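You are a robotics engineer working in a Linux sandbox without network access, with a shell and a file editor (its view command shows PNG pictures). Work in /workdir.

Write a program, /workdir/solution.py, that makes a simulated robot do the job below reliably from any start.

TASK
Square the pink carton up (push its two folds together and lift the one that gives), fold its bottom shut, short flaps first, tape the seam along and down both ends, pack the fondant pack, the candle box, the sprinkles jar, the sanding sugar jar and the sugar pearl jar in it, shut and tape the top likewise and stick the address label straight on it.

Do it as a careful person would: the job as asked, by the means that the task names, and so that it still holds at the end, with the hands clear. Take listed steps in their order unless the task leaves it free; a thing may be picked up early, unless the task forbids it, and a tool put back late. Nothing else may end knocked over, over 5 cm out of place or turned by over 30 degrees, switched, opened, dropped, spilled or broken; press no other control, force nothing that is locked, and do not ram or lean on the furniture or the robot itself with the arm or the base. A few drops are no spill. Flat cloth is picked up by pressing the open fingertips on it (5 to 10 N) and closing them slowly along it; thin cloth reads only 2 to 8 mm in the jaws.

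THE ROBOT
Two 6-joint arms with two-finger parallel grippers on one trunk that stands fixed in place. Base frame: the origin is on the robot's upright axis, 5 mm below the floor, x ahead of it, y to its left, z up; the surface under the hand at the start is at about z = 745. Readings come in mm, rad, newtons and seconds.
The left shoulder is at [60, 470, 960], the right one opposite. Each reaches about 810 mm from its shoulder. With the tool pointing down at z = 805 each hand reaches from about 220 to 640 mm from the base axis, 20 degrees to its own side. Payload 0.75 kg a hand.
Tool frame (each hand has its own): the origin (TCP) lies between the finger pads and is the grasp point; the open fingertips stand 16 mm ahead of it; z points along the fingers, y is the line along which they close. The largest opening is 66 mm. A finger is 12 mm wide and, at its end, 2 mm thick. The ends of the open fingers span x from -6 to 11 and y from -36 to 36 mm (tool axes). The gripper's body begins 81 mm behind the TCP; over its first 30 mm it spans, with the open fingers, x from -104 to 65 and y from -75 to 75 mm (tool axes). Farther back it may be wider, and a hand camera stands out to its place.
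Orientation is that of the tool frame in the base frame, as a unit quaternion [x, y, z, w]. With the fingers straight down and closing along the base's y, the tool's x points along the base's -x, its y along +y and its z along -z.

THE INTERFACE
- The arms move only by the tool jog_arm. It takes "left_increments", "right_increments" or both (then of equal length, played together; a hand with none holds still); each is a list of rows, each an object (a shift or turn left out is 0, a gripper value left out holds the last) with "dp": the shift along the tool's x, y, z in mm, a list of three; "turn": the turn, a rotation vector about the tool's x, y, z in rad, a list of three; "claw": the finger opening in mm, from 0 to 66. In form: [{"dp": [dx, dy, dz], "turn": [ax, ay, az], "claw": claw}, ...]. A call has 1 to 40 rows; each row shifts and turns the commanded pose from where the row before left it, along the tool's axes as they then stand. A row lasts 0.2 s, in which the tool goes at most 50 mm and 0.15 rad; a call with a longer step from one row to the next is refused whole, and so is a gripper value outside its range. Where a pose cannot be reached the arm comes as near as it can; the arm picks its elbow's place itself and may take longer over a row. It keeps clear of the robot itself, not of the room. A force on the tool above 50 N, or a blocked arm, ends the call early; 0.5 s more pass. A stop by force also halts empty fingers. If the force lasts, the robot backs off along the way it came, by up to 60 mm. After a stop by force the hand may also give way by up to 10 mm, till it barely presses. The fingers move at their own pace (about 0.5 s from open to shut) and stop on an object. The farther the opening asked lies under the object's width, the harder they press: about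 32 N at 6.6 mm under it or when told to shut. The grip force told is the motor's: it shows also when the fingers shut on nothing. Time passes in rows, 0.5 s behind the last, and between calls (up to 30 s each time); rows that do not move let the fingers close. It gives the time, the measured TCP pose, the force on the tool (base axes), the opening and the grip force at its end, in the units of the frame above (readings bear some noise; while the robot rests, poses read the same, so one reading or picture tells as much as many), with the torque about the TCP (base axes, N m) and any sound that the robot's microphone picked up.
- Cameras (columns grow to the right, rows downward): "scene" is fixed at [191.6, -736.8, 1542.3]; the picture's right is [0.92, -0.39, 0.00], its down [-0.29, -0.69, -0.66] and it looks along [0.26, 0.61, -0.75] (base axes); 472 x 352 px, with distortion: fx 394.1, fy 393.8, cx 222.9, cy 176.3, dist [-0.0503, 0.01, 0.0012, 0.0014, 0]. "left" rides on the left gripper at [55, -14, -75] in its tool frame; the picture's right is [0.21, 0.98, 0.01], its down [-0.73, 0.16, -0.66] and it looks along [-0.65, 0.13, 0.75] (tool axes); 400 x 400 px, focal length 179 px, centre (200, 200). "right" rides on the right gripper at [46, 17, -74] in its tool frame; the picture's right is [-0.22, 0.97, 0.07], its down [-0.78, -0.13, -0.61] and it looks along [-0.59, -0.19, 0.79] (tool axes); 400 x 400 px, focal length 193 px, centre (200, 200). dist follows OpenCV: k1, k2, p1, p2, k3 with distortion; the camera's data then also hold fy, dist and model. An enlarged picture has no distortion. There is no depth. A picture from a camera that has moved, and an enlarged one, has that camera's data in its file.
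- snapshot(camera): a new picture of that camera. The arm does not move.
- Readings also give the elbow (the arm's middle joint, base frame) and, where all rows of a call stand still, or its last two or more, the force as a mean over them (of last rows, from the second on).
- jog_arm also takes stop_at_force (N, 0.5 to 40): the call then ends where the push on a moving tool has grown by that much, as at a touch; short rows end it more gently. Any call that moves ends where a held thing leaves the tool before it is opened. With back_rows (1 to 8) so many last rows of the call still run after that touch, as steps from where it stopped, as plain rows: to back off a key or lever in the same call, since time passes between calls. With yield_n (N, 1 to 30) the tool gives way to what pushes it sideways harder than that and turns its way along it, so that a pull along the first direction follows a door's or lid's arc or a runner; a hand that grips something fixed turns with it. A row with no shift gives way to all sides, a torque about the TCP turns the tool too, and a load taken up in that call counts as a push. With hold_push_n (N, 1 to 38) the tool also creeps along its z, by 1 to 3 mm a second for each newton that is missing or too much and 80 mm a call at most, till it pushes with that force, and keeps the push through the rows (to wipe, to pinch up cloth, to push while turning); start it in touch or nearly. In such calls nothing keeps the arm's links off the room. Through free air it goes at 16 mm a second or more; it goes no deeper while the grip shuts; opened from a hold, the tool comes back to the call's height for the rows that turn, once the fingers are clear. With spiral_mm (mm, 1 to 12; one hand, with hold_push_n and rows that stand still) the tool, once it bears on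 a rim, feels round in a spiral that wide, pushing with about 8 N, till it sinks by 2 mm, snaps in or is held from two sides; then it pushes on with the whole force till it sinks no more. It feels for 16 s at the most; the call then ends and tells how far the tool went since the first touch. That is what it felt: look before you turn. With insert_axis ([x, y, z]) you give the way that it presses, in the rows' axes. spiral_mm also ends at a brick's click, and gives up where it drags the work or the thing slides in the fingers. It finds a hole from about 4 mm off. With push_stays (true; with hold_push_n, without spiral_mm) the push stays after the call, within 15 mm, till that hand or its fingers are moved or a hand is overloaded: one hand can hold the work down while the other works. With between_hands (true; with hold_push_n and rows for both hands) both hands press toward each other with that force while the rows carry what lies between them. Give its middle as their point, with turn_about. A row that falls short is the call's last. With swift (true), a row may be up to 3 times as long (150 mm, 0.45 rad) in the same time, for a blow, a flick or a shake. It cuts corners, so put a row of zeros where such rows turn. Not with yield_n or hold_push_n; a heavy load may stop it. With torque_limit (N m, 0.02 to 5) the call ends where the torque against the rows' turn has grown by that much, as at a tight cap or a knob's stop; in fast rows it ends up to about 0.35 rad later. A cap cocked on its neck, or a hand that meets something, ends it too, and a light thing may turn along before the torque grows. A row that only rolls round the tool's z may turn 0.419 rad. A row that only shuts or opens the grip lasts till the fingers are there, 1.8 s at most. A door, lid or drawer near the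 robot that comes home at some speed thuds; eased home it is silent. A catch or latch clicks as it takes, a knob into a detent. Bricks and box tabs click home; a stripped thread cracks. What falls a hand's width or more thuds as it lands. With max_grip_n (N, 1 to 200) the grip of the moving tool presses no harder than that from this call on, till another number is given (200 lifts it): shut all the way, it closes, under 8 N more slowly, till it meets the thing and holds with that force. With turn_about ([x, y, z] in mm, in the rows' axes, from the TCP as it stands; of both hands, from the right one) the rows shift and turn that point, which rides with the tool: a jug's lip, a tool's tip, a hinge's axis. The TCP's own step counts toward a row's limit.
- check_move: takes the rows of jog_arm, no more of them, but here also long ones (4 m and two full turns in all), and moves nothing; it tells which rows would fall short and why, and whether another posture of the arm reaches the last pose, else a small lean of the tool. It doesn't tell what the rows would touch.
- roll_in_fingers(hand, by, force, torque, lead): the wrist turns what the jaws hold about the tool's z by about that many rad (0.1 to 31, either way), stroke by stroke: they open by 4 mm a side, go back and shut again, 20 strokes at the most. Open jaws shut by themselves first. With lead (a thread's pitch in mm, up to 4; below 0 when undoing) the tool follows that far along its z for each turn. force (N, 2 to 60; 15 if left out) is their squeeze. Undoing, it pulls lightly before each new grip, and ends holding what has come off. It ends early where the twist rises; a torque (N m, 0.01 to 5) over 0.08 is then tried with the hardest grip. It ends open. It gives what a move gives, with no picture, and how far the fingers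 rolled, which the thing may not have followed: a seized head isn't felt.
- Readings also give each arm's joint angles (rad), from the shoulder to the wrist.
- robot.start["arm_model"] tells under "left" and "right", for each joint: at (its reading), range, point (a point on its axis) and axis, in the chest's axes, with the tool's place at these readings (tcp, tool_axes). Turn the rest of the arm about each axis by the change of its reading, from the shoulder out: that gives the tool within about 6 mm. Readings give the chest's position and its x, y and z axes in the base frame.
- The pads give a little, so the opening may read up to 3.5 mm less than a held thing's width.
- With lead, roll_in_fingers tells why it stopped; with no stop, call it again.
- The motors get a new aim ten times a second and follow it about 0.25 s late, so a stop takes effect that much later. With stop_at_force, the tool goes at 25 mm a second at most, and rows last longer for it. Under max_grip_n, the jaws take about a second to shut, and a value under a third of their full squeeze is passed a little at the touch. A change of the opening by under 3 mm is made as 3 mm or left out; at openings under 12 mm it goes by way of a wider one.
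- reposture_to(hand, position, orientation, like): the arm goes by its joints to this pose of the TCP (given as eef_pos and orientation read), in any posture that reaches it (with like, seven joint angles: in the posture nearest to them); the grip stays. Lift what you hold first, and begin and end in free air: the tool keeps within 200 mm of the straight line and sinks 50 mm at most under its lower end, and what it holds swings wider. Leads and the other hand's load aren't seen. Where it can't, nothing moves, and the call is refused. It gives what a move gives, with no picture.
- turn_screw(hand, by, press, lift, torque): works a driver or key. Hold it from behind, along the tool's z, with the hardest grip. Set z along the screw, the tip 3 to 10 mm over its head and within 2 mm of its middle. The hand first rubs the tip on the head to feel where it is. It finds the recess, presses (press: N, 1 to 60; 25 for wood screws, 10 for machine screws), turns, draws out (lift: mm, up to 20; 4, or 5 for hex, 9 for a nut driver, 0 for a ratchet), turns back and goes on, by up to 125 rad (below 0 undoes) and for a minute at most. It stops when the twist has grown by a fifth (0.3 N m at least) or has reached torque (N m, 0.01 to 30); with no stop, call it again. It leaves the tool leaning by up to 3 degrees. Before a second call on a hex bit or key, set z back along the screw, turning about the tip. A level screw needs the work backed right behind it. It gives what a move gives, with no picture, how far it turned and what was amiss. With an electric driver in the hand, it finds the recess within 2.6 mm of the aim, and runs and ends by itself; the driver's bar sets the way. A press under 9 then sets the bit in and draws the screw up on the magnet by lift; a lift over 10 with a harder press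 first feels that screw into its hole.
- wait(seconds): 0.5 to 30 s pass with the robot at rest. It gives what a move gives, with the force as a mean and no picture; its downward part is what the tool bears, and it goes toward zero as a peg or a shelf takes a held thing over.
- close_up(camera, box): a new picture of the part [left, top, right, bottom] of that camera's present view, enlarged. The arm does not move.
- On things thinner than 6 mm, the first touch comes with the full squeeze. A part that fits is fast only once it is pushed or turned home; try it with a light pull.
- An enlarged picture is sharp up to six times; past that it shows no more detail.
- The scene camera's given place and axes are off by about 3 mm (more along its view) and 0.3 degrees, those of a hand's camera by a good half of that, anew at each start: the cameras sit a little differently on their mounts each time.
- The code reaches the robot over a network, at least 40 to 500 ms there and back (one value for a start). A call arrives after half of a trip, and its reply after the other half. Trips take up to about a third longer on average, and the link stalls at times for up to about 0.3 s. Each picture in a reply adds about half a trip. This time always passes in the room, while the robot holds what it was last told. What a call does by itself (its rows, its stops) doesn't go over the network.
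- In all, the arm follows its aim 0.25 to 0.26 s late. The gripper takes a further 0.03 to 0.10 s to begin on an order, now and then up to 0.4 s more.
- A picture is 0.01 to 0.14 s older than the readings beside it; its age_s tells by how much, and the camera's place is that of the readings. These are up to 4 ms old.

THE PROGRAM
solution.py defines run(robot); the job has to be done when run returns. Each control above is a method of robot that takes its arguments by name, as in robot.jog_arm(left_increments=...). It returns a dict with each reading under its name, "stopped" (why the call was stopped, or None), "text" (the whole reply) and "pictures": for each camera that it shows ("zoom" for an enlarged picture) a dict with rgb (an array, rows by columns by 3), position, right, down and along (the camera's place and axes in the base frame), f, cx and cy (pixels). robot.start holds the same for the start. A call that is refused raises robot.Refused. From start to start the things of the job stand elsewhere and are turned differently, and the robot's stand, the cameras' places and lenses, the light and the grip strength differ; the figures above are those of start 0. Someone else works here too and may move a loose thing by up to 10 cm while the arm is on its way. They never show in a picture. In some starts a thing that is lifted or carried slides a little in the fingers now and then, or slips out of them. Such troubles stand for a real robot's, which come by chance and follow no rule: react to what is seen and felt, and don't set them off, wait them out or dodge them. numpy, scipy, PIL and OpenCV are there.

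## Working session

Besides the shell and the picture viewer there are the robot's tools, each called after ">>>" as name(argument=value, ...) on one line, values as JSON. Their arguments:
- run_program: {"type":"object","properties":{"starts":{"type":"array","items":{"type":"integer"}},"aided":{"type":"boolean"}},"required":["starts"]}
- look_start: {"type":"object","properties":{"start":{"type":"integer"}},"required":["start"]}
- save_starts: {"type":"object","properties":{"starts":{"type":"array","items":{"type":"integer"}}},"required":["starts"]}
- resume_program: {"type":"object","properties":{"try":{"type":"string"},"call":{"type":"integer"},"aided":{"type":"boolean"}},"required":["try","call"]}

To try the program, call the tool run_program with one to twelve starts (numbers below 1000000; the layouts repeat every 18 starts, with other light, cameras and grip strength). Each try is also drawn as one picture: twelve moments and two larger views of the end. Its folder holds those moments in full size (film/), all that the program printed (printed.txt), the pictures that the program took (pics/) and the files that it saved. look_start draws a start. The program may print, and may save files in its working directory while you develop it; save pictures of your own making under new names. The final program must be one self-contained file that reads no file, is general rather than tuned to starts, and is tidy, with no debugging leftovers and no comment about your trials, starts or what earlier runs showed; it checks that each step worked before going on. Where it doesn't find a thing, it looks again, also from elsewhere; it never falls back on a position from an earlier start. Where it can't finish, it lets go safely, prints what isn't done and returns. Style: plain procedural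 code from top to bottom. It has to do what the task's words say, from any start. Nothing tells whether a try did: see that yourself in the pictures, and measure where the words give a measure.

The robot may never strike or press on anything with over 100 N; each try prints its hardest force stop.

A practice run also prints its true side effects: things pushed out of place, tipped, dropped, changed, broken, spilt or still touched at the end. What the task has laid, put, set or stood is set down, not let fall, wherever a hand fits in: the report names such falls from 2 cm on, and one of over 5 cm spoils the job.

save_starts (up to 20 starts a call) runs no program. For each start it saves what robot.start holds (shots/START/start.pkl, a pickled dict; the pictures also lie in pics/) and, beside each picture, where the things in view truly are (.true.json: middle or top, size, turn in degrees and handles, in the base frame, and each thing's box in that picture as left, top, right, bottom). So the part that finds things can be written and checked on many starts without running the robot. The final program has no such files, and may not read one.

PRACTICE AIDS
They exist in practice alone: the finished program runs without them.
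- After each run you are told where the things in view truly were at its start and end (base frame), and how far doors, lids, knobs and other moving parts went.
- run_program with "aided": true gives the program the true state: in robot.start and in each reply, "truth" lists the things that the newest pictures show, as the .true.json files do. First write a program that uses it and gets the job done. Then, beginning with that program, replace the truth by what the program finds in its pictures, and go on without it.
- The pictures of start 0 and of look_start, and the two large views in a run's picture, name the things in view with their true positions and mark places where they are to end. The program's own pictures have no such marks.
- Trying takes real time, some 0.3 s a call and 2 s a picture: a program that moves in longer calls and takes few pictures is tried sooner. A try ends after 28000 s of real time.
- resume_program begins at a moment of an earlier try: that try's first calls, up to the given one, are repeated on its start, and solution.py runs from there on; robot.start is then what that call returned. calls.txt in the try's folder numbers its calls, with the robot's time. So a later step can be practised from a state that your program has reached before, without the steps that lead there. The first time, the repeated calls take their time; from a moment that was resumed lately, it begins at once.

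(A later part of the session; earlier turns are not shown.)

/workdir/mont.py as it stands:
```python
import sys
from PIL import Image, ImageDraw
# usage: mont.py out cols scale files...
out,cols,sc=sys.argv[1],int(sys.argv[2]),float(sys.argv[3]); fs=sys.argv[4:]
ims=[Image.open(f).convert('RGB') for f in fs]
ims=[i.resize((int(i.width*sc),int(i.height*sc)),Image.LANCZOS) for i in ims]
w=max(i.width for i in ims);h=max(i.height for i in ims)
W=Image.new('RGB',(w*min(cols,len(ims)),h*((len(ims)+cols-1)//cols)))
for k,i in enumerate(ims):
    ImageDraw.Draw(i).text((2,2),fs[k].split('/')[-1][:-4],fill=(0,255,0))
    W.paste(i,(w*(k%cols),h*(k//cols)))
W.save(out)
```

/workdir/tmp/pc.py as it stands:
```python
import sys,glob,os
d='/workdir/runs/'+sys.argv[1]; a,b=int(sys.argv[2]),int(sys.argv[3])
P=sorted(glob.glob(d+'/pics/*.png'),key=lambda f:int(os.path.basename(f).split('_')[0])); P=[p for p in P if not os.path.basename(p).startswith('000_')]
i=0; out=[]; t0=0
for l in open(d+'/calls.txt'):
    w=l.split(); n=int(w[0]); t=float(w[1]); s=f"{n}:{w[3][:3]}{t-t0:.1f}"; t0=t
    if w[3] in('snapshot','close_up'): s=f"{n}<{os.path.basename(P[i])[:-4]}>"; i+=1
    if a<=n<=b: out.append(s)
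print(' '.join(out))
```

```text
truly, at the start (base frame, mm): pink carton middle [387.0, -174.0, 737.0], turned -60.0 degrees; fondant pack middle [299.0, 43.0, 752.0], turned 70.0 degrees; pink carton inside top [348.0, -196.0, 814.0], turned -60.0 degrees; candle box middle [336.0, 198.0, 748.0], turned -94.0 degrees; sprinkles jar middle [394.0, 181.0, 772.0], turned 176.0 degrees; sanding sugar jar middle [403.0, 18.0, 772.0], turned 20.0 degrees; sugar pearl jar middle [532.0, -29.0, 772.0], turned 3.0 degrees; address label middle [538.0, 110.0, 811.0], turned -71.0 degrees; label feeder middle [562.0, 119.0, 773.0], turned -71.0 degrees; pink carton left bottom flap middle [296.0, -186.0, 744.0], turned to 0.0 degrees (shut 90.0, open 0.0); pink carton front bottom flap middle [310.0, -218.0, 737.0], turned to 0.0 degrees (shut 90.0, open 0.0); pink carton left wall middle [369.0, -143.0, 744.0], turned to 2.0 degrees (shut 90.0, open 0.0); pink carton back bottom flap middle [385.0, -348.0, 747.0], turned to 0.0 degrees (shut 90.0, open 0.0); pink carton back wall middle [462.0, -304.0, 747.0], turned to 178.0 degrees (shut 90.0, open 0.0); pink carton left top flap middle [443.0, -101.0, 744.0], turned to 0.0 degrees (shut 90.0, open 0.0); pink carton front top flap middle [464.0, -129.0, 737.0], turned to 0.0 degrees (shut 90.0, open 0.0)
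truly, at the end (base frame, mm): pink carton middle [402.0, -244.0, 788.0], turned 168.0 degrees; address label middle [424.0, -169.0, 841.0], turned -104.0 degrees; pink carton front top flap middle [410.0, -207.0, 839.0], turned to 90.3 degrees (shut 90.0, open 0.0); pink carton right top flap middle [348.0, -155.0, 835.0], turned to 90.0 degrees (shut 90.0, open 0.0); pink carton back top flap middle [430.0, -132.0, 839.0], turned to 90.3 degrees (shut 90.0, open 0.0); pink carton back wall middle [438.0, -95.0, 788.0], turned to 88.8 degrees (shut 90.0, open 0.0); label feeder middle [562.0, 119.0, 773.0], turned -71.0 degrees; pink carton right wall middle [311.0, -146.0, 788.0], turned to 91.2 degrees (shut 90.0, open 0.0); pink carton left top flap middle [492.0, -184.0, 835.0], turned to 90.0 degrees (shut 90.0, open 0.0); pink carton left wall middle [529.0, -193.0, 788.0], turned to 91.2 degrees (shut 90.0, open 0.0); blue tape gun middle [491.0, -596.0, 765.0], turned 53.0 degrees
truly, parts that move: pink carton left bottom flap turns from 90 (shut) to 0 (open) degrees: 0 at the start, -1.4 to 105.4 on the way, 89.7 at the end; pink carton front bottom flap turns from 90 (shut) to 0 (open) degrees: 0 at the start, -0.8 to 90.3 on the way, 90 at the end; pink carton left wall turns from 90 (shut) to 0 (open) degrees: 2 at the start, 2 to 135 on the way, 91.2 at the end; pink carton back bottom flap turns from 90 (shut) to 0 (open) degrees: 0 at the start, -3.1 to 90.3 on the way, 90 at the end; pink carton back wall turns from 90 (shut) to 0 (open) degrees: 178 at the start, 45 to 178 on the way, 88.8 at the end; pink carton left top flap turns from 90 (shut) to 0 (open) degrees: 0 at the start, -92.8 to 104.6 on the way, 90 at the end; pink carton front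 top flap turns from 90 (shut) to 0 (open) degrees: 0 at the start, -102.3 to 90.3 on the way, 90.3 at the end; pink carton back top flap turns from 90 (shut) to 0 (open) degrees: 0 at the start, -104.1 to 90.3 on the way, 90.3 at the end
The carton is packed, taped and labelled.

start 148: the program ran to its end; ended at 1219 s after 690 calls; force stops 0; side effects: none; picture: runs/166_start148/film.png
truly, at the start (base frame, mm): pink carton middle [414.0, -182.0, 746.0], turned -79.0 degrees; fondant pack middle [299.0, 8.0, 760.0], turned -133.0 degrees; pink carton inside top [370.0, -191.0, 822.0], turned -79.0 degrees; candle box middle [408.0, 293.0, 756.0], turned 60.0 degrees; sprinkles jar middle [382.0, 165.0, 778.0], turned 32.0 degrees; sanding sugar jar middle [376.0, 80.0, 778.0], turned 94.0 degrees; sugar pearl jar middle [280.0, 188.0, 778.0], turned -14.0 degrees; address label middle [525.0, 90.0, 819.0], turned -105.0 degrees; label feeder middle [551.0, 83.0, 781.0], turned -105.0 degrees; pink carton left bottom flap middle [324.0, -164.0, 752.0], turned to 0.0 degrees (shut 90.0, open 0.0); pink carton left wall middle [407.0, -148.0, 752.0], turned to 2.0 degrees (shut 90.0, open 0.0); pink carton front bottom flap middle [327.0, -199.0, 746.0], turned to 0.0 degrees (shut 90.0, open 0.0); pink carton left top flap middle [490.0, -131.0, 752.0], turned to 0.0 degrees (shut 90.0, open 0.0); pink carton front top flap middle [501.0, -165.0, 746.0], turned to 0.0 degrees (shut 90.0, open 0.0); pink carton back bottom flap middle [356.0, -346.0, 755.0], turned to 0.0 degrees (shut 90.0, open 0.0); pink carton back wall middle [443.0, -329.0, 755.0], turned to 178.0 degrees (shut 90.0, open 0.0)
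truly, at the end (base frame, mm): pink carton middle [399.0, -236.0, 796.0], turned 165.0 degrees; address label middle [426.0, -149.0, 849.0], turned -104.0 degrees; pink carton front top flap middle [409.0, -199.0, 847.0], turned to 90.2 degrees (shut 90.0, open 0.0); pink carton right top flap middle [349.0, -144.0, 843.0], turned to 90.0 degrees (shut 90.0, open 0.0); pink carton back top flap middle [431.0, -125.0, 847.0], turned to 90.3 degrees (shut 90.0, open 0.0); label feeder middle [550.0, 83.0, 781.0], turned -106.0 degrees; pink carton back wall middle [441.0, -88.0, 796.0], turned to 89.3 degrees (shut 90.0, open 0.0); pink carton right wall middle [312.0, -133.0, 796.0], turned to 90.7 degrees (shut 90.0, open 0.0); pink carton left top flap middle [492.0, -180.0, 843.0], turned to 90.0 degrees (shut 90.0, open 0.0); pink carton front bottom flap middle [409.0, -199.0, 746.0], turned to 90.0 degrees (shut 90.0, open 0.0); blue tape gun middle [498.0, -511.0, 773.0], turned 30.0 degrees; pink carton left wall middle [528.0, -191.0, 796.0], turned to 90.7 degrees (shut 90.0, open 0.0)
truly, parts that move: pink carton left bottom flap turns from 90 (shut) to 0 (open) degrees: 0 at the start, -0.1 to 105.3 on the way, 89.7 at the end; pink carton left wall turns from 90 (shut) to 0 (open) degrees: 2 at the start, 2 to 135 on the way, 90.7 at the end; pink carton front bottom flap turns from 90 (shut) to 0 (open) degrees: 0 at the start, -0.5 to 90.3 on the way, 90 at the end; pink carton left top flap turns from 90 (shut) to 0 (open) degrees: 0 at the start, -94.5 to 107.6 on the way, 90 at the end; pink carton front top flap turns from 90 (shut) to 0 (open) degrees: 0 at the start, -100.4 to 90.3 on the way, 90.2 at the end; pink carton back bottom flap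 turns from 90 (shut) to 0 (open) degrees: 0 at the start, -5.2 to 90.3 on the way, 90 at the end; pink carton back wall turns from 90 (shut) to 0 (open) degrees: 178 at the start, 45 to 178 on the way, 89.3 at the end; pink carton right bottom flap turns from 90 (shut) to 0 (open) degrees: -0 at the start, -0 to 158.4 on the way, 89.7 at the end
The carton is packed, taped and labelled.

start 149: the program ran to its end; ended at 1262 s after 746 calls; force stops 0; side effects: none; picture: runs/166_start149/film.png
truly, at the start (base frame, mm): fondant pack middle [351.0, 80.0, 756.0], turned 67.0 degrees; pink carton inside top [488.0, -233.0, 820.0], turned -129.0 degrees; candle box middle [327.0, -70.0, 753.0], turned -95.0 degrees; sprinkles jar middle [473.0, -67.0, 778.0], turned -144.0 degrees; sanding sugar jar middle [361.0, 177.0, 778.0], turned -167.0 degrees; sugar pearl jar middle [435.0, 39.0, 778.0], turned 125.0 degrees; address label middle [580.0, -49.0, 817.0], turned -101.0 degrees; pink carton back wall middle [428.0, -378.0, 752.0], turned to 178.0 degrees (shut 90.0, open 0.0); pink carton back top flap middle [498.0, -434.0, 752.0], turned to 0.0 degrees (shut 90.0, open 0.0); pink carton right wall middle [406.0, -405.0, 746.0], turned to 2.0 degrees (shut 90.0, open 0.0); pink carton right top flap middle [472.0, -458.0, 746.0], turned to -0.0 degrees (shut 90.0, open 0.0); pink carton back bottom flap middle [359.0, -322.0, 752.0], turned to 0.0 degrees (shut 90.0, open 0.0); pink carton right bottom flap middle [340.0, -352.0, 746.0], turned to -0.0 degrees (shut 90.0, open 0.0); pink carton front top flap middle [592.0, -317.0, 743.0], turned to 0.0 degrees (shut 90.0, open 0.0); pink carton left wall middle [545.0, -234.0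, 750.0], turned to 2.0 degrees (shut 90.0, open 0.0); pink carton front bottom flap middle [454.0, -205.0, 743.0], turned to 0.0 degrees (shut 90.0, open 0.0)
truly, at the end (base frame, mm): pink carton middle [400.0, -244.0, 794.0], turned 165.0 degrees; address label middle [424.0, -172.0, 846.0], turned -104.0 degrees; pink carton front top flap middle [410.0, -207.0, 845.0], turned to 90.2 degrees (shut 90.0, open 0.0); pink carton right top flap middle [348.0, -150.0, 841.0], turned to 90.0 degrees (shut 90.0, open 0.0); pink carton back top flap middle [429.0, -132.0, 844.0], turned to 90.3 degrees (shut 90.0, open 0.0); pink carton back wall middle [438.0, -95.0, 794.0], turned to 90.5 degrees (shut 90.0, open 0.0); pink carton right wall middle [311.0, -140.0, 794.0], turned to 89.5 degrees (shut 90.0, open 0.0); pink carton left top flap middle [491.0, -188.0, 841.0], turned to 89.9 degrees (shut 90.0, open 0.0); pink carton left wall middle [528.0, -198.0, 794.0], turned to 89.5 degrees (shut 90.0, open 0.0); label feeder middle [606.0, -54.0, 779.0], turned -101.0 degrees; blue tape gun middle [470.0, -626.0, 771.0], turned -22.0 degrees
truly, parts that move: pink carton back wall turns from 90 (shut) to 0 (open) degrees: 178 at the start, 45 to 178 on the way, 90.5 at the end; pink carton back top flap turns from 90 (shut) to 0 (open) degrees: 0 at the start, -109.5 to 90.3 on the way, 90.3 at the end; pink carton right wall turns from 90 (shut) to 0 (open) degrees: 2 at the start, 2 to 135 on the way, 89.5 at the end; pink carton right top flap turns from 90 (shut) to 0 (open) degrees: -0 at the start, -100.2 to 103.5 on the way, 90 at the end; pink carton back bottom flap turns from 90 (shut) to 0 (open) degrees: 0 at the start, -1.4 to 90.3 on the way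, 90 at the end; pink carton right bottom flap turns from 90 (shut) to 0 (open) degrees: -0 at the start, -0 to 155.7 on the way, 89.7 at the end; pink carton front top flap turns from 90 (shut) to 0 (open) degrees: 0 at the start, -99.6 to 90.3 on the way, 90.2 at the end; pink carton left wall turns from 90 (shut) to 0 (open) degrees: 2 at the start, 2 to 135 on the way, 89.5 at the end
The carton is packed, taped and labelled.

start 150: the program ran to its end; ended at 787 s after 437 calls; force stops 0; side effects: none; picture: runs/166_start150/film.png
truly, at the start (base frame, mm): pink carton middle [432.0, -75.0, 740.0], turned -91.0 degrees; fondant pack middle [306.0, 216.0, 754.0], turned 5.0 degrees; pink carton inside top [387.0, -74.0, 817.0], turned -91.0 degrees; candle box middle [445.0, 245.0, 751.0], turned 86.0 degrees; sprinkles jar middle [333.0, 128.0, 772.0], turned -109.0 degrees; sanding sugar jar middle [458.0, 92.0, 772.0], turned 113.0 degrees; sugar pearl jar middle [368.0, 320.0, 772.0], turned 46.0 degrees; address label middle [582.0, 206.0, 813.0], turned -80.0 degrees; pink carton left bottom flap middle [348.0, -38.0, 747.0], turned to 0.0 degrees (shut 90.0, open 0.0); pink carton front bottom flap middle [343.0, -73.0, 740.0], turned to 0.0 degrees (shut 90.0, open 0.0); pink carton left wall middle [433.0, -40.0, 747.0], turned to 2.0 degrees (shut 90.0, open 0.0); pink carton back bottom flap middle [339.0, -223.0, 749.0], turned to 0.0 degrees (shut 90.0, open 0.0); pink carton back wall middle [428.0, -225.0, 749.0], turned to 178.0 degrees (shut 90.0, open 0.0); pink carton left top flap middle [518.0, -42.0, 747.0], turned to 0.0 degrees (shut 90.0, open 0.0); pink carton right bottom flap middle [342.0, -258.0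, 743.0], turned to -0.0 degrees (shut 90.0, open 0.0); pink carton front top flap middle [521.0, -78.0, 740.0], turned to 0.0 degrees (shut 90.0, open 0.0)
truly, at the end (base frame, mm): pink carton middle [266.0, -191.0, 865.0], turned -34.0 degrees; pink carton inside top [310.0, -127.0, 909.0], turned -34.0 degrees; candle box middle [445.0, 245.0, 751.0], turned 86.0 degrees; sprinkles jar middle [333.0, 128.0, 772.0], turned -109.0 degrees; sanding sugar jar middle [458.0, 92.0, 772.0], turned 113.0 degrees; sugar pearl jar middle [368.0, 320.0, 772.0], turned 46.0 degrees; address label middle [582.0, 206.0, 813.0], turned -80.0 degrees; pink carton back bottom flap middle [328.0, -93.0, 915.0], turned to 90.3 degrees (shut 90.0, open 0.0); pink carton back wall middle [349.0, -61.0, 865.0], turned to 88.5 degrees (shut 90.0, open 0.0); pink carton left bottom flap middle [247.0, -84.0, 912.0], turned to 90.0 degrees (shut 90.0, open 0.0); pink carton front bottom flap middle [288.0, -159.0, 915.0], turned to 90.2 degrees (shut 90.0, open 0.0); pink carton right bottom flap middle [368.0, -168.0, 912.0], turned to 90.0 degrees (shut 90.0, open 0.0); pink carton left wall middle [215.0, -63.0, 865.0], turned to 91.5 degrees (shut 90.0, open 0.0); pink carton right wall middle [401.0, -189.0, 865.0], turned to 91.5 degrees (shut 90.0, open 0.0); pink carton back top flap middle [349.0, -61.0, 776.0], turned to 0.1 degrees (shut 90.0, open 0.0); pink carton front top flap middle [267.0, -190.0, 776.0], turned to 0.5 degrees (shut 90.0, open 0.0)
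truly, parts that move: pink carton left bottom flap turns from 90 (shut) to 0 (open) degrees: 0 at the start, -0.4 to 106.6 on the way, 90 at the end; pink carton front bottom flap turns from 90 (shut) to 0 (open) degrees: 0 at the start, -1.5 to 90.3 on the way, 90.2 at the end; pink carton left wall turns from 90 (shut) to 0 (open) degrees: 2 at the start, 2 to 135 on the way, 91.5 at the end; pink carton back bottom flap turns from 90 (shut) to 0 (open) degrees: 0 at the start, -6 to 90.3 on the way, 90.3 at the end; pink carton back wall turns from 90 (shut) to 0 (open) degrees: 178 at the start, 45 to 178 on the way, 88.5 at the end; pink carton left top flap turns from 90 (shut) to 0 (open) degrees: 0 at the start, 0 to 0 on the way, -0 at the end; pink carton right bottom flap turns from 90 (shut) to 0 (open) degrees: -0 at the start, -0 to 159.9 on the way, 90 at the end; pink carton front top flap turns from 90 (shut) to 0 (open) degrees: 0 at the start, -0.3 to 12.4 on the way, 0.5 at the end
Stopped: the tape does not run along the seam and down both ends. Not done: taping its bottom, turning it over, opening its top, packing the goods, folding its top, taping its top, sticking the label on.

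start 151: the program ran to its end; ended at 1340 s after 765 calls; force stops 0; side effects: none; picture: runs/166_start151/film.png
truly, at the start (base frame, mm): pink carton middle [411.0, -173.0, 744.0], turned -92.0 degrees; fondant pack middle [413.0, 122.0, 758.0], turned -153.0 degrees; pink carton inside top [367.0, -172.0, 820.0], turned -92.0 degrees; candle box middle [309.0, 222.0, 754.0], turned 11.0 degrees; sprinkles jar middle [503.0, 12.0, 779.0], turned -62.0 degrees; sanding sugar jar middle [394.0, 273.0, 779.0], turned 174.0 degrees; sugar pearl jar middle [382.0, 28.0, 779.0], turned -52.0 degrees; address label middle [533.0, 121.0, 817.0], turned -92.0 degrees; pink carton left bottom flap middle [327.0, -135.0, 750.0], turned to 0.0 degrees (shut 90.0, open 0.0); label feeder middle [559.0, 120.0, 779.0], turned -92.0 degrees; pink carton front bottom flap middle [322.0, -170.0, 744.0], turned to 0.0 degrees (shut 90.0, open 0.0); pink carton left wall middle [412.0, -138.0, 750.0], turned to 2.0 degrees (shut 90.0, open 0.0); pink carton left top flap middle [497.0, -141.0, 750.0], turned to 0.0 degrees (shut 90.0, open 0.0); pink carton back bottom flap middle [317.0, -320.0, 753.0], turned to 0.0 degrees (shut 90.0, open 0.0); pink carton front top flap middle [500.0, -177.0, 744.0], turned to 0.0 degrees (shut 90.0, open 0.0); pink carton back wall middle [406.0, -323.0, 753.0], turned to 178.0 degrees (shut 90.0, open 0.0)
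truly, at the end (base frame, mm): pink carton middle [398.0, -241.0, 794.0], turned 166.0 degrees; address label middle [433.0, -155.0, 847.0], turned -104.0 degrees; pink carton front top flap middle [407.0, -204.0, 845.0], turned to 90.2 degrees (shut 90.0, open 0.0); pink carton right top flap middle [348.0, -150.0, 841.0], turned to 90.0 degrees (shut 90.0, open 0.0); pink carton back top flap middle [432.0, -130.0, 845.0], turned to 90.3 degrees (shut 90.0, open 0.0); pink carton back wall middle [441.0, -93.0, 794.0], turned to 88.0 degrees (shut 90.0, open 0.0); label feeder middle [559.0, 120.0, 779.0], turned -92.0 degrees; pink carton right wall middle [311.0, -139.0, 794.0], turned to 92.0 degrees (shut 90.0, open 0.0); pink carton left top flap middle [491.0, -184.0, 841.0], turned to 90.0 degrees (shut 90.0, open 0.0); blue tape gun middle [415.0, -562.0, 771.0], turned -6.0 degrees; pink carton right bottom flap middle [348.0, -150.0, 747.0], turned to 89.7 degrees (shut 90.0, open 0.0); pink carton left wall middle [528.0, -194.0, 794.0], turned to 92.0 degrees (shut 90.0, open 0.0)
truly, parts that move: pink carton left bottom flap turns from 90 (shut) to 0 (open) degrees: 0 at the start, -0.6 to 105.3 on the way, 89.7 at the end; pink carton front bottom flap turns from 90 (shut) to 0 (open) degrees: 0 at the start, -1.5 to 90.4 on the way, 90 at the end; pink carton left wall turns from 90 (shut) to 0 (open) degrees: 2 at the start, 2 to 135 on the way, 92 at the end; pink carton left top flap turns from 90 (shut) to 0 (open) degrees: 0 at the start, -96 to 102.2 on the way, 90 at the end; pink carton back bottom flap turns from 90 (shut) to 0 (open) degrees: 0 at the start, -3.9 to 90.3 on the way, 90 at the end; pink carton front top flap turns from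 90 (shut) to 0 (open) degrees: 0 at the start, -98.8 to 90.3 on the way, 90.2 at the end; pink carton back wall turns from 90 (shut) to 0 (open) degrees: 178 at the start, 45 to 178 on the way, 88 at the end; pink carton right bottom flap turns from 90 (shut) to 0 (open) degrees: -0 at the start, -0 to 157.5 on the way, 89.7 at the end
The carton is packed, taped and labelled.

start 152: the program ran to its end; ended at 1184 s after 661 calls; force stops 0; side effects: none; picture: runs/166_start152/film.png
truly, at the start (base frame, mm): fondant pack middle [339.0, -40.0, 760.0], turned -94.0 degrees; pink carton inside top [484.0, -271.0, 821.0], turned -98.0 degrees; candle box middle [327.0, 94.0, 755.0], turned 73.0 degrees; sprinkles jar middle [426.0, 39.0, 780.0], turned 176.0 degrees; sanding sugar jar middle [406.0, -61.0, 780.0], turned -87.0 degrees; sugar pearl jar middle [475.0, 134.0, 780.0], turned 33.0 degrees; address label middle [574.0, -16.0, 818.0], turned -116.0 degrees; pink carton left bottom flap middle [449.0, -231.0, 751.0], turned to 0.0 degrees (shut 90.0, open 0.0); pink carton front bottom flap middle [440.0, -265.0, 745.0], turned to 0.0 degrees (shut 90.0, open 0.0); pink carton left wall middle [533.0, -242.0, 751.0], turned to 2.0 degrees (shut 90.0, open 0.0); pink carton back bottom flap middle [419.0, -413.0, 754.0], turned to 0.0 degrees (shut 90.0, open 0.0); pink carton back wall middle [507.0, -426.0, 754.0], turned to 178.0 degrees (shut 90.0, open 0.0); pink carton right bottom flap middle [418.0, -449.0, 747.0], turned to -0.0 degrees (shut 90.0, open 0.0); pink carton right wall middle [502.0, -461.0, 747.0], turned to 2.0 degrees (shut 90.0, open 0.0); pink carton left top flap middle [617.0, -254.0, 751.0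], turned to 0.0 degrees (shut 90.0, open 0.0); pink carton front top flap middle [616.0, -289.0, 745.0], turned to 0.0 degrees (shut 90.0, open 0.0)
truly, at the end (base frame, mm): pink carton middle [393.0, -241.0, 795.0], turned 165.0 degrees; address label middle [426.0, -151.0, 848.0], turned -105.0 degrees; pink carton front top flap middle [403.0, -204.0, 846.0], turned to 90.2 degrees (shut 90.0, open 0.0); pink carton right top flap middle [344.0, -150.0, 842.0], turned to 90.0 degrees (shut 90.0, open 0.0); pink carton back top flap middle [429.0, -131.0, 846.0], turned to 90.3 degrees (shut 90.0, open 0.0); pink carton back wall middle [439.0, -94.0, 795.0], turned to 87.6 degrees (shut 90.0, open 0.0); pink carton right wall middle [308.0, -139.0, 795.0], turned to 92.4 degrees (shut 90.0, open 0.0); pink carton left top flap middle [488.0, -185.0, 842.0], turned to 90.0 degrees (shut 90.0, open 0.0); label feeder middle [597.0, -27.0, 780.0], turned -116.0 degrees; pink carton left wall middle [524.0, -197.0, 795.0], turned to 92.4 degrees (shut 90.0, open 0.0)
truly, parts that move: pink carton left bottom flap turns from 90 (shut) to 0 (open) degrees: 0 at the start, 0 to 104.6 on the way, 89.7 at the end; pink carton front bottom flap turns from 90 (shut) to 0 (open) degrees: 0 at the start, -0.6 to 90.3 on the way, 90 at the end; pink carton left wall turns from 90 (shut) to 0 (open) degrees: 2 at the start, 2 to 135 on the way, 92.4 at the end; pink carton back bottom flap turns from 90 (shut) to 0 (open) degrees: 0 at the start, 0 to 90.3 on the way, 90 at the end; pink carton back wall turns from 90 (shut) to 0 (open) degrees: 178 at the start, 45 to 178 on the way, 87.6 at the end; pink carton right bottom flap turns from 90 (shut) to 0 (open) degrees: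 -0 at the start, -0 to 156.7 on the way, 89.7 at the end; pink carton right wall turns from 90 (shut) to 0 (open) degrees: 2 at the start, 2 to 135 on the way, 92.4 at the end; pink carton left top flap turns from 90 (shut) to 0 (open) degrees: 0 at the start, -93.2 to 103.1 on the way, 90 at the end
The carton is packed, taped and labelled.
```

```bash
cd /workdir; cat src/tape.py; python3 tmp/pc.py 166_start150 130 440
```

```text
# ---------------------------------------------------------------- the tape gun

GUN_TILT = spin(vec(0, 1, 0), 20)
ROLLER = vec(-192, -32, -8) @ GUN_TILT           # in the tool frame
GUN_AXES = GUN_TILT.T @ np.diag([-1.0, 1, -1])
GUN_POINTS = ROLLER + np.vstack([lattice((-154, -46, 3), (6, 114, 3), (-28, 28, 2)),
                                 lattice((0, 14, 2), (-14, 14, 2), (-28, 28, 2))]) @ GUN_AXES.T


def gun_ways(swing, lift=0):
    """Way points that roll the gun, which lies on its side, up onto its roller; it is shifted and turned by `swing`."""
    handle, u = vec(*S["seen"]["gun"][:2], S["table"] + 29), heading(S["seen"]["gun"][2])
    v, ways = np.cross(UP, u), []
    R, p, foot = aim(-UP, x=-u) @ GUN_TILT, handle + 45 * u - 6 * UP, handle + 232 * u - 40 * v - 29 * UP
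    for roll, pitch in ((0, 0), (17, 5), (35, 10), (52, 15), (70, 20), (85, 30), (91, 40)):
        t = min(roll / 70, 1)
        Q = spin(UP, swing[2] * t) @ spin(v, pitch) @ spin(u, roll)
        ways.append(way(vec(*p[:2] + swing[:2] * t, S["table"] + (Q @ (p - foot))[2] + lift * t + max(pitch - 28, 0)), Q @ R))
    return ways


def best_swing():
    """The least shift and turn with which the arm gets the gun up, clear of the other things."""
    swings, others = [], [S["things"]["leaflet"], PLATFORM, block(S["work"], spin(UP, S["yaw"]), (230, 170, 360))]
    for swing in lattice((-100, 100, 5), (-50, 150, 5), (-90, 30, 9)):
        ways = gun_ways(swing)
        rollers = np.array([w["p"] + w["R"] @ ROLLER for w in ways])
        inside = on_table(rollers)
        if inside.min() > min(inside[0] - 5, 25) and reaches("right", raised(ways[0], 100), *ways, raised(ways[-1], 115)):
            room = min(gaps(np.vstack([hand_points(w["p"], w["R"], 20), w["p"] + GUN_POINTS @ w["R"].T]), others).min() for w in ways)
            swings.append((5 * min(room, 35) - np.linalg.norm(rollers[-1] - rollers[0]) - 0.3 * abs(swing[2]), swing))
    if not swings:
        raise Failed("the tape gun is out of reach")
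    log('swing', *max(swings, key=lambda s: s[0]))
    return max(swings, key=lambda s: s[0])[1]


def take_gun():
    for _ in range(5):
        before, S["swing"] = S["seen"]["gun"], best_swing()
        ways = gun_ways(S["swing"])
        travel(right=onto("right", dict(raised(ways[0], 100), claw=60), *ways))
        if look_for("gun", "right") and np.abs(S["seen"]["gun"] - before).max() < 16:
            ways = gun_ways(S["swing"])
            travel(right=dict(raised(ways[0], 50), claw=45))
            move(right=[ways[0], way(claw=0), way()], speed=80, max_grip_n=200)
            rep('gun', 'right')
            if 12 < opening("right") < 28:
                move(right=ways[1:] + [raised(ways[-1], 115)], speed=100)
            if 12 < opening("right") < 28:
                S["held"] = "gun", "right", *aimed("right")
                return
            let_go("right", 50)
    raise Failed("the tape gun could not be taken")


def return_gun():
    """Lay the gun down where it first lay, unless it was moved since. It settles a little ahead of where it is let go."""
    home, swing = S.setdefault("gun home", (S["seen"]["gun"], S["swing"]))
    if np.linalg.norm((S["seen"]["gun"] - home)[:2]) < 45:
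        S["swing"] = swing
        note("gun", home - np.r_[12 * heading(home[2] + 30), 0, 0, 0])
    ways, S["slid"] = gun_ways(S["swing"], 12)[::-1], np.zeros(3)
    travel(right=onto("right", raised(ways[0], 115), *ways))
    S["held"] = None
    move(right=ways + [way(claw=45), way(), raised(ways[-1], 120)], speed=100)


def recover_gun():
    """Find the gun that has slipped out of the fingers, and take it back to its place."""
    place, swing = S["seen"]["gun"], S["swing"]
    search("gun")
    take_gun()
    note("gun", place)
    S["swing"] = swing
    return_gun()


def see_held_gun():
    """Find how the gun sits in the fingers, from where its blue and orange parts end. Tells whether it sits well."""
    view, (p, R), chance, spread = snap("right"), pose("right"), np.random.default_rng(0), vec(8, 1.5, 5, 1.5, 10, 5)
    edges = ([((x, 10 * side, 11), (0, side, 0)) for x, side in lattice((-50, 45, 10), (-1, 1, 2))]
             + [((72.5, y, 11), (1, 0, 0)) for y in np.linspace(-6, 6, 8)]
             + [((132, 27, 22) + 37.5 * heading(deg), heading(deg)) for deg in range(170, 340, 8)]
             + [((118, -25, z), (0, 1, 0)) for z in np.linspace(-10, 25, 8)])
    points = ROLLER + (np.cumsum(edges, axis=1).reshape(-1, 3) - (232, -33.5, 0)) @ GUN_AXES.T
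    best = chance.normal(size=(3000, 6))
    for step in np.maximum(12 * 0.82 ** np.arange(18), 2.5):
        trials = chance.choice(best, 3000) + 0.9 * chance.multivariate_normal(np.zeros(6), np.cov(best.T), 3000)
        shifts, turns = np.hsplit(trials * spread, 2)
        pixels = project(view, p + (points @ rotmat(np.radians(-turns)) + shifts[:, None]) @ R.T)
        at, warmer = pixels[:, ::2], pixels[:, 1::2] - pixels[:, ::2]
        warmer *= step / (np.linalg.norm(warmer, axis=2, keepdims=True) + 1e-6)
        warmth = cv2.GaussianBlur(view["tint"][..., 0] - view["tint"][..., 1], (0, 0), step / 2.5)
        scores = np.nansum(np.tanh((sample(warmth, at + warmer) - sample(warmth, at - warmer)) / 0.6), 1) - 0.15 * (trials ** 2).sum(1)
        best = trials[np.argsort(scores)[-100:]]
    S["slid"] = (best.mean(0) * spread)[::2]
    log(f"[{S['robot'].n}] held gun", S["slid"], 'err', held_gun()[0] - true_gun()[0], round(scores.max()))
    return (np.abs(S["slid"]) < (18, 9, 12)).all()


def held_gun():
    """The roller's place and the gun's axes in the tool frame."""
    x, z, pitch = S.get("slid", (0, 0, 0))
    return spin(vec(0, 1, 0), pitch) @ ROLLER + (x, 0, z), spin(vec(0, 1, 0), pitch) @ GUN_AXES


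def gun_at(box, s, z, lean, ahead=0, up=0):
    """A way point with the gun's roller at s along the seam and z over it, and its handle leaning toward the robot.

    At the near end the gun is skewed if the forearm would else be rolled to its stop."""
    (C, a, m), (roller, axes) = box, held_gun()
    place, push = C + s * a - 2 * m + z * UP, ahead * a + up * UP
    for skew in range(15):
        R = spin(UP, skew) @ spin(m, -lean) @ np.column_stack([-UP, a, -m]) @ axes.T
        q = joints_for("right", place - R @ roller, R, vec(0, 0, 1.5, 2.5, 1.5, 0))
        if s > 0 or q is None or abs(q[3]) < 2.965:
            break
    return way(place - R @ roller, R, push=np.r_[push, np.cross(R @ roller / 1000, push)])


def choose_work_place(height):
    """Where the carton of that height is to stand: as far ahead as the leaflet leaves room for the gun, up to a limit."""
    leaflet = S["things"]["leaflet"]
    for x in range(415, 344, -5):
        S["work"], S["yaw"] = vec(max(x, S["edge"] + 147), WORK_Y, S["table"]), np.interp(x, (345, 385), (-9, -15))
        far = gun_at((S["work"] + height * UP, heading(S["yaw"]), heading(S["yaw"] + 90)), 142, -60, -7)
        if ((leaflet["centre"] - far["p"] - GUN_POINTS @ far["R"].T) @ leaflet["axes"][:, 0]).min() > -10:
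            return


def tape_wall(box, s, lean, heights, torque):
    """Roll along an end wall in short steps, while the left hand pushes the other way.

    The gun twists in the fingers, so the wrist turns on till it bears enough or the tape is heard to run off; at the
    far end the roller sinks with that. As the handle prises the fingers apart, it creeps toward a right angle with them."""
    def roll(z, share, twist):
        point, width = gun_at(box, s, z + min(7 * twist, 16) * (s > 0), lean, -3 * np.sign(s) * share, -share), opening("right")
        point["push"][3:] += np.sign(s) * twist * box[2]
        move(right=point, left=pushing(way(), 2.5 * np.sign(s) * share * box[1] - 12 * UP), speed=30)
        S["slid"][2] += (20 - S["slid"][2]) * 0.065 * (opening("right") - width)
        _LOG.write('tw %.2f w %.1f ' % (twist, opening('right'))); rp(box)
        return "rip" in S["heard"], torque + np.sign(s) * moment("right") @ pose("right")[1][:, 2]

    twist, ran = 0, roll(heights[0], 0.4, 0)[0]
    for z in heights[1:] if ran else heights:
        ran, lack = roll(z, 1, twist)
        while not ran and lack > 0.04 and twist < 5.5:
            twist += (1 + twist / 4) * (lack + 0.06)
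            ran, lack = roll(z, 1, twist)


def tape_ways(box):
    """The gun's way points at the far end, on the seam, at the near end and for the cut."""
    return [[gun_at(box, *place) for place in places] for places in (
        ((144, -31, -7), (128, 2, -7), (130, 36, -5)),
        ((100, 40, 0), (94, 28, 0), (93, 14, 0, 0, -6), (80, 14, 0, -1, -8), (40, 14, 0, -1, -9)),
        ((-95, 14, 10, -1, -9), (-112, 15, 20, -1, -2), (-138, 14, 35, -1), (-142, 0, 52, -1), (-135, -13, 58, 0, -1)),
        ((-125, -44, 52, 2, -1), (-126, -48, 42, 2, -2), (-130, -48, 30, 2, -2), (-180, -20, 30), (-190, 60, 0)))]


def bring_gun(box):
    """Fetch the gun to the carton's far end, and take it anew if it has slid far in the fingers."""
    for attempt in range(4):
        take_gun()
        travel(right=onto("right", raised(tape_ways(box)[0][0], 30 * UP - 130 * box[2])))
        if (see_held_gun() or attempt > 1) and reaches("right", *sum(tape_ways(box), []), most=604):
            return
        return_gun()
    raise Failed("the tape gun does not stay firm in the fingers")


def roll_tape(box, torque):
    """Lay the tape up the far end, along the seam and down the near end, and cut it there."""
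    _, a, m = box
    hold = pushing(way(), -12 * UP)
    far = tape_ways(box)[0]
    travel(right=raised(far[0], -30 * m))
    travel(right=far[0], speed=60)
    rp(box); mark('pre')
    tape_wall(box, 125, -7, (-33, -22, -11, 2), torque)
    far = tape_ways(box)[0]
    move(left=hold, right=far[1:], speed=40)
    for _ in range(4):
        if pose("right")[0][2] < far[-1]["p"][2] - 5:
            travel(right=far[-1], speed=40)
    rp(box)
    see_held_gun()
    for _ in range(3):      # the gun may slide in the fingers as it is set on the seam
        pitch = S["slid"][2]
        move(right=tape_ways(box)[1][:3], speed=40); rp(box)
        see_held_gun()
        if abs(S["slid"][2] - pitch) < 2.5:
            break
    top, near = tape_ways(box)[1:3]
    move(right=top[3:], speed=40); rp(box)
    anchor = on_flap(box, "left", 90, 28, hooked(spin(UP, -70) @ a), -30, 1, 12, 66, 1)
    lift_left_hand()
    travel(left=[onto("left", raised(anchor, 60 * UP + 25 * m), anchor), raised(anchor, 12)])
    move(left=[raised(anchor, 0), anchor], speed=60); rp(box); mark('anchor')
    move(right=near, speed=50); rp(box)
    tape_wall(box, -125, 57, (-13, -22, -31, -40), torque)
    cut = tape_ways(box)[3]
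    move(left=hold, right=cut, speed=50); rp(box)
    travel(left=[way(), raised(anchor, 30 * UP + 15 * m), raised(anchor, 90 * UP + 100 * m)],
           right=[way(), way(), raised(cut[-1], 50 * a - 150 * m)]); mark('cut')


def tape_is_on():
    """Look down past each end of the carton: the tape has to run along the whole seam and on down the wall."""
    C, a, m = see_carton()
    if S["standing"][[5, 7]].min() < 70:
        return False
    shares = []
    for end, beyond in ((1, 174), (-1, 196)):
        eye, tilts = C + end * beyond * a - 10 * m + 124 * UP, [aim(slant(a, pitch), x=end * a) for pitch in (90, 80, 70, 60)]
        places = [way(eye + R @ vec(-46, 0, 74), R, 66) for R in tilts]
        travel(right=onto("right", max(places, key=lambda place: reaches("right", place, most=600))))
        view = snap("right")
        bare = likeness(view, S["pink"]["right"] + (0.1, 0), (0.2, 0.1))
        for strip in (lattice((20, 105, 18), (-10, 10, 3), (1, 0, 1)), lattice((113, 0, 1), (-10, 10, 3), (-28, -4, 13))):
            shares.append(np.mean(sample(bare, project(view, C + strip[None] @ np.array([end * a, m, UP]))) < 0.2))
        log(f"[{S['robot'].n}] wall", end, ''.join('.#'[int(b < 0.2)] for b in sample(bare, project(view, C + lattice((113, 0, 1), (0, 0, 1), (0, -100, 26))[None] @ np.array([end * a, m, UP])))[0]))
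    stand_back(["right"])
    log('tape', np.round(shares, 2).tolist())
    return min(shares) > 0.8


def tape_end():
    """Tape the folded end, and go over it again with more force where the tape has not taken."""
    for again, torque in enumerate((1.12, 1.25, 1.35, 1.35)):
        try:
            if again:
                S["folds"] = vec(90, 70, 90, 70)
                fold_left_flap()
            hold_shut()
            box = carton_box()
            bring_gun(box)
            roll_tape(box, torque)
            stand_back(["left"])
            return_gun()
        except Failed as why:
            log('RETRY', why)
            retreat()
            S["folds"] = vec(90, 70, 90, 70)
        if tape_is_on():
            return
    raise Failed("the tape does not run along the seam and down both ends")
130<155_right> 131<156_scene> 132:jog2.5 133:jog2.1 134<159_left> 135<160_right> 136<161_scene> 137:jog3.0 138:jog1.1 139:rep0.9 140:jog1.5 141:jog1.8 142:jog1.7 143<168_left> 144<169_right> 145<170_scene> 146:jog2.2 147:jog3.3 148<173_right> 149<174_scene> 150:jog1.4 151:jog2.3 152:jog6.7 153:jog2.7 154<179_right> 155:jog1.8 156:jog1.3 157:jog1.5 158:jog0.9 159:jog1.1 160:jog1.1 161:jog0.9 162:jog1.3 163:jog1.9 164:jog0.9 165<191_right> 166:jog3.5 167<193_right> 168:jog2.8 169:jog2.0 170:jog2.3 171:jog1.3 172:jog8.7 173:jog1.3 174:jog1.3 175:jog0.9 176:jog1.1 177:jog0.9 178:jog1.1 179:jog0.9 180:jog1.1 181:jog1.1 182:jog6.8 183:jog2.5 184:jog5.2 185:jog3.0 186:jog8.5 187:jog3.1 188<217_left> 189<218_right> 190<219_scene> 191<220_left> 192<221_right> 193<222_scene> 194:jog5.4 195:jog2.2 196:jog0.9 197<226_left> 198<227_right> 199<228_scene> 200:jog2.2 201:jog1.9 202<231_left> 203<232_right> 204<233_scene> 205:jog3.0 206:jog1.1 207:jog1.5 208:jog1.7 209:jog1.7 210<239_left>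 211<240_right> 212<241_scene> 213:jog2.5 214:rep0.9 215:jog3.3 216<245_right> 217<246_scene> 218:jog1.3 219:jog2.2 220:jog6.1 221:jog2.7 222<251_right> 223:jog1.8 224:jog1.3 225:jog1.5 226:jog0.9 227:jog1.1 228:jog0.9 229:jog1.1 230:jog0.9 231:jog0.9 232:jog1.3 233:jog2.2 234:jog0.8 235:jog0.9 236:jog0.9 237:jog1.1 238<268_right> 239:jog3.4 240<270_right> 241:jog2.9 242<272_right> 243:jog2.7 244:jog2.0 245:jog2.5 246:jog1.1 247:jog8.8 248:jog1.3 249:jog1.3 250:jog0.9 251:jog0.8 252:jog1.1 253:jog0.9 254:jog1.1 255:jog0.9 256:jog1.2 257:jog0.9 258:jog6.8 259:jog2.1 260:jog4.9 261:jog2.7 262:jog8.5 263:jog3.2 264<296_left> 265<297_right> 266<298_scene> 267:jog5.7 268<300_right> 269:jog6.2 270<302_right> 271:jog2.8 272<304_left> 273<305_right> 274<306_scene> 275:jog5.4 276:jog2.1 277:jog2.1 278<310_left> 279<311_right> 280<312_scene> 281:jog2.2 282:jog2.1 283<315_left> 284<316_right> 285<317_scene> 286:jog3.0 287:jog1.1 288:jog1.5 289:jog1.7 290:jog1.7 291<323_left> 292<324_right> 293<325_scene> 294:jog2.4 295:jog3.4 296<328_right> 297<329_scene> 298:jog1.3 299:jog2.3 300:jog6.1 301:jog2.5 302<334_right> 303:jog1.8 304:rep0.9 305:jog1.3 306:jog1.5 307:jog1.0 308:jog1.1 309:jog0.9 310:jog1.1 311:jog0.9 312:jog1.3 313:jog2.1 314:jog0.9 315:jog0.9 316:jog0.9 317:jog0.9 318<351_right> 319:jog3.4 320<353_right> 321:jog2.9 322<355_right> 323:jog2.9 324:jog1.9 325:jog2.5 326:jog1.3 327:jog8.7 328:jog0.9 329:jog1.3 330:jog0.9 331:jog1.1 332:jog0.9 333:jog0.9 334:jog1.1 335:jog1.1 336:jog1.1 337:jog1.1 338:jog7.4 339:jog2.3 340:jog4.9 341:jog2.7 342:jog8.5 343:jog3.2 344<379_left> 345<380_right> 346<381_scene> 347:jog5.7 348<383_right> 349:jog6.2 350<385_right> 351:jog3.2 352:rep1.0 353<388_left> 354<389_right> 355<390_scene> 356:jog5.7 357:jog2.2 358:jog2.1 359<394_left> 360<395_right>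 361<396_scene> 362:jog2.6 363:jog1.9 364<399_left> 365<400_right> 366<401_scene> 367:jog3.0 368:jog1.2 369:jog1.5 370:jog1.7 371:jog1.9 372<407_left> 373<408_right> 374<409_scene> 375:jog2.7 376:jog3.3 377<412_right> 378<413_scene> 379:jog1.7 380<415_right> 381<416_scene> 382:jog1.4 383:jog1.9 384:jog6.1 385:jog2.5 386<421_right> 387:jog1.9 388:jog1.2 389:jog1.5 390:jog0.9 391:jog1.1 392:jog1.1 393:jog0.9 394:jog0.9 395:jog0.9 396:jog1.3 397:jog0.9 398:jog0.9 399:jog2.1 400<435_right> 401:jog3.3 402<437_right> 403:jog2.8 404:jog2.0 405:jog2.5 406:jog1.1 407:jog8.8 408:jog0.9 409:jog1.3 410:jog0.9 411:jog1.3 412:jog1.1 413:jog1.1 414:jog0.9 415:jog1.1 416:jog1.1 417:jog1.1 418:jog7.3 419:jog2.3 420:jog5.3 421:jog3.3 422:jog8.6 423:jog3.5 424<461_left> 425<462_right> 426<463_scene> 427:jog5.3 428<465_right> 429:jog6.2 430<467_right> 431:jog3.8 432:rep0.9 433:rep0.9 434:jog1.5 435:jog1.5 436:jog1.2 437:jog0.9
```

View /workdir/runs/166_start150/film.png

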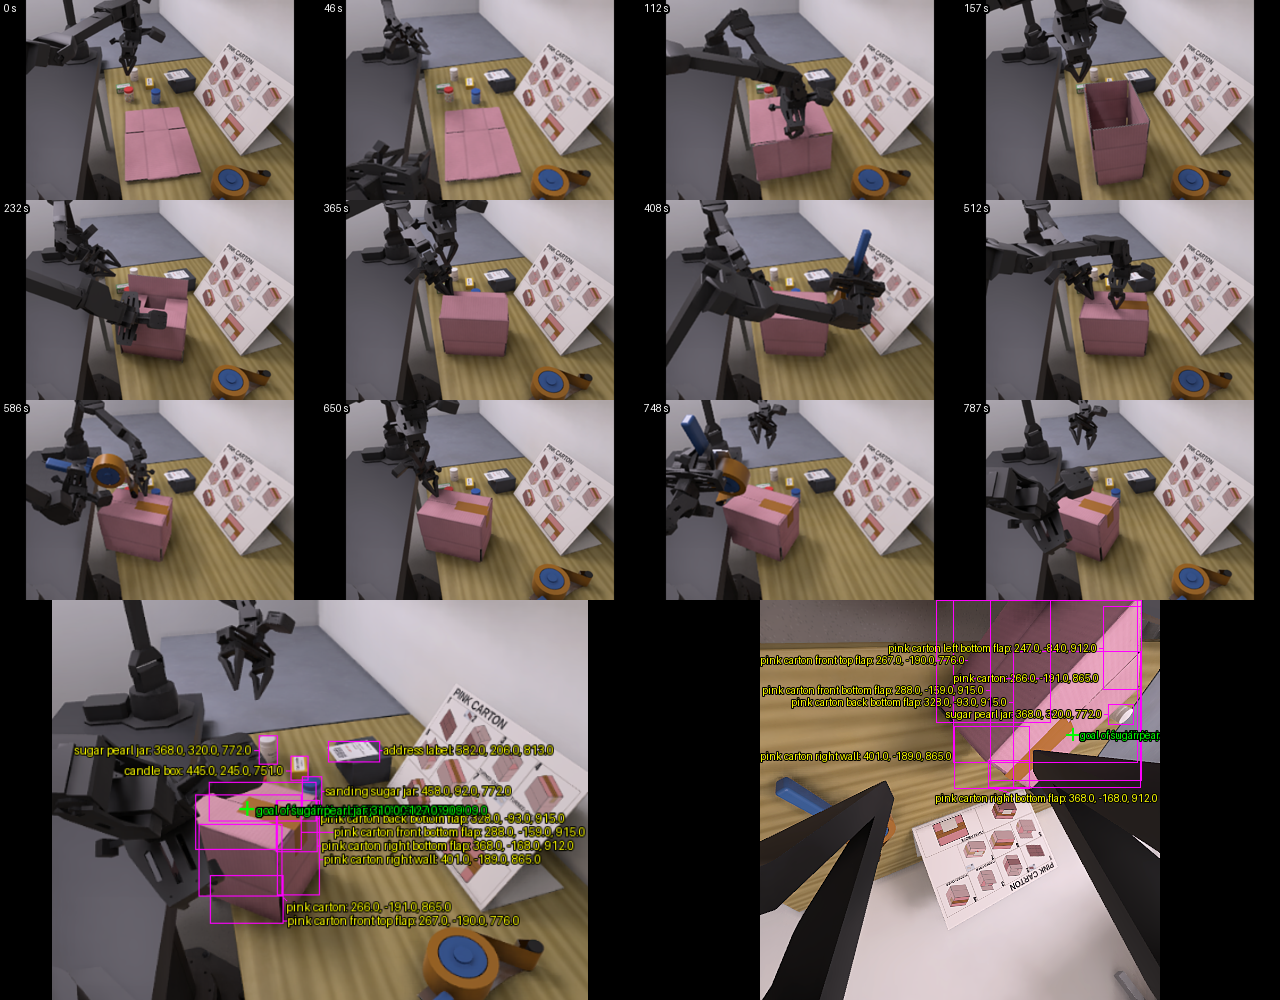

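```bash
cd /workdir && P=runs/166_start150/pics; python3 mont.py tmp/a.png 4 1 $P/179_right.png $P/191_right.png $P/193_right.png $P/218_right.png $P/251_right.png $P/268_right.png $P/272_right.png $P/297_right.png $P/334_right.png $P/351_right.png $P/355_right.png $P/380_right.png; python3 tmp/pc.py 166_start150 30 130
```

```text
30:jog4.0 31<037_left> 32<038_right> 33:jog4.6 34<041_left> 35<042_right> 36:jog4.7 37<045_left> 38<046_right> 39<048_scene> 40:jog14.4 41<051_left> 42<052_right> 43<053_scene> 44:jog3.9 45:jog1.4 46:jog4.5 47:jog2.7 48:rep0.9 49:jog3.5 50<062_left> 51<063_right> 52<064_scene> 53<065_left> 54<066_right> 55<067_scene> 56:jog2.9 57:jog1.9 58:jog1.1 59:jog0.9 60:jog0.9 61:jog1.4 62:jog1.1 63:jog1.5 64:jog1.5 65:jog1.5 66:jog1.5 67:jog4.5 68:jog1.1 69:jog3.9 70:jog2.9 71:wai2.7 72:jog4.5 73:jog2.3 74<091_left> 75<092_right> 76<093_scene> 77<094_left> 78<095_right> 79<096_scene> 80:jog5.7 81:jog2.7 82:jog6.5 83:jog2.3 84:jog3.3 85:jog1.8 86<105_left> 87<106_right> 88<107_scene> 89:jog1.2 90<109_left> 91<110_right> 92<111_scene> 93:jog4.0 94:jog8.7 95:jog2.5 96:jog1.9 97<117_left> 98<118_right> 99<119_scene> 100:jog2.0 101:jog5.7 102:jog2.7 103:jog1.9 104<125_left> 105<126_right> 106<127_scene> 107:jog5.2 108:jog2.5 109:jog3.1 110:jog3.6 111:jog3.5 112:jog1.5 113:jog2.1 114:jog5.1 115:jog3.5 116:jog0.9 117:jog2.3 118:jog4.9 119:jog2.3 120:jog2.3 121:jog1.1 122<146_left> 123<147_right> 124<148_scene> 125:jog6.0 126:jog3.2 127:jog1.9 128:jog2.3 129<154_left> 130<155_right>
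```

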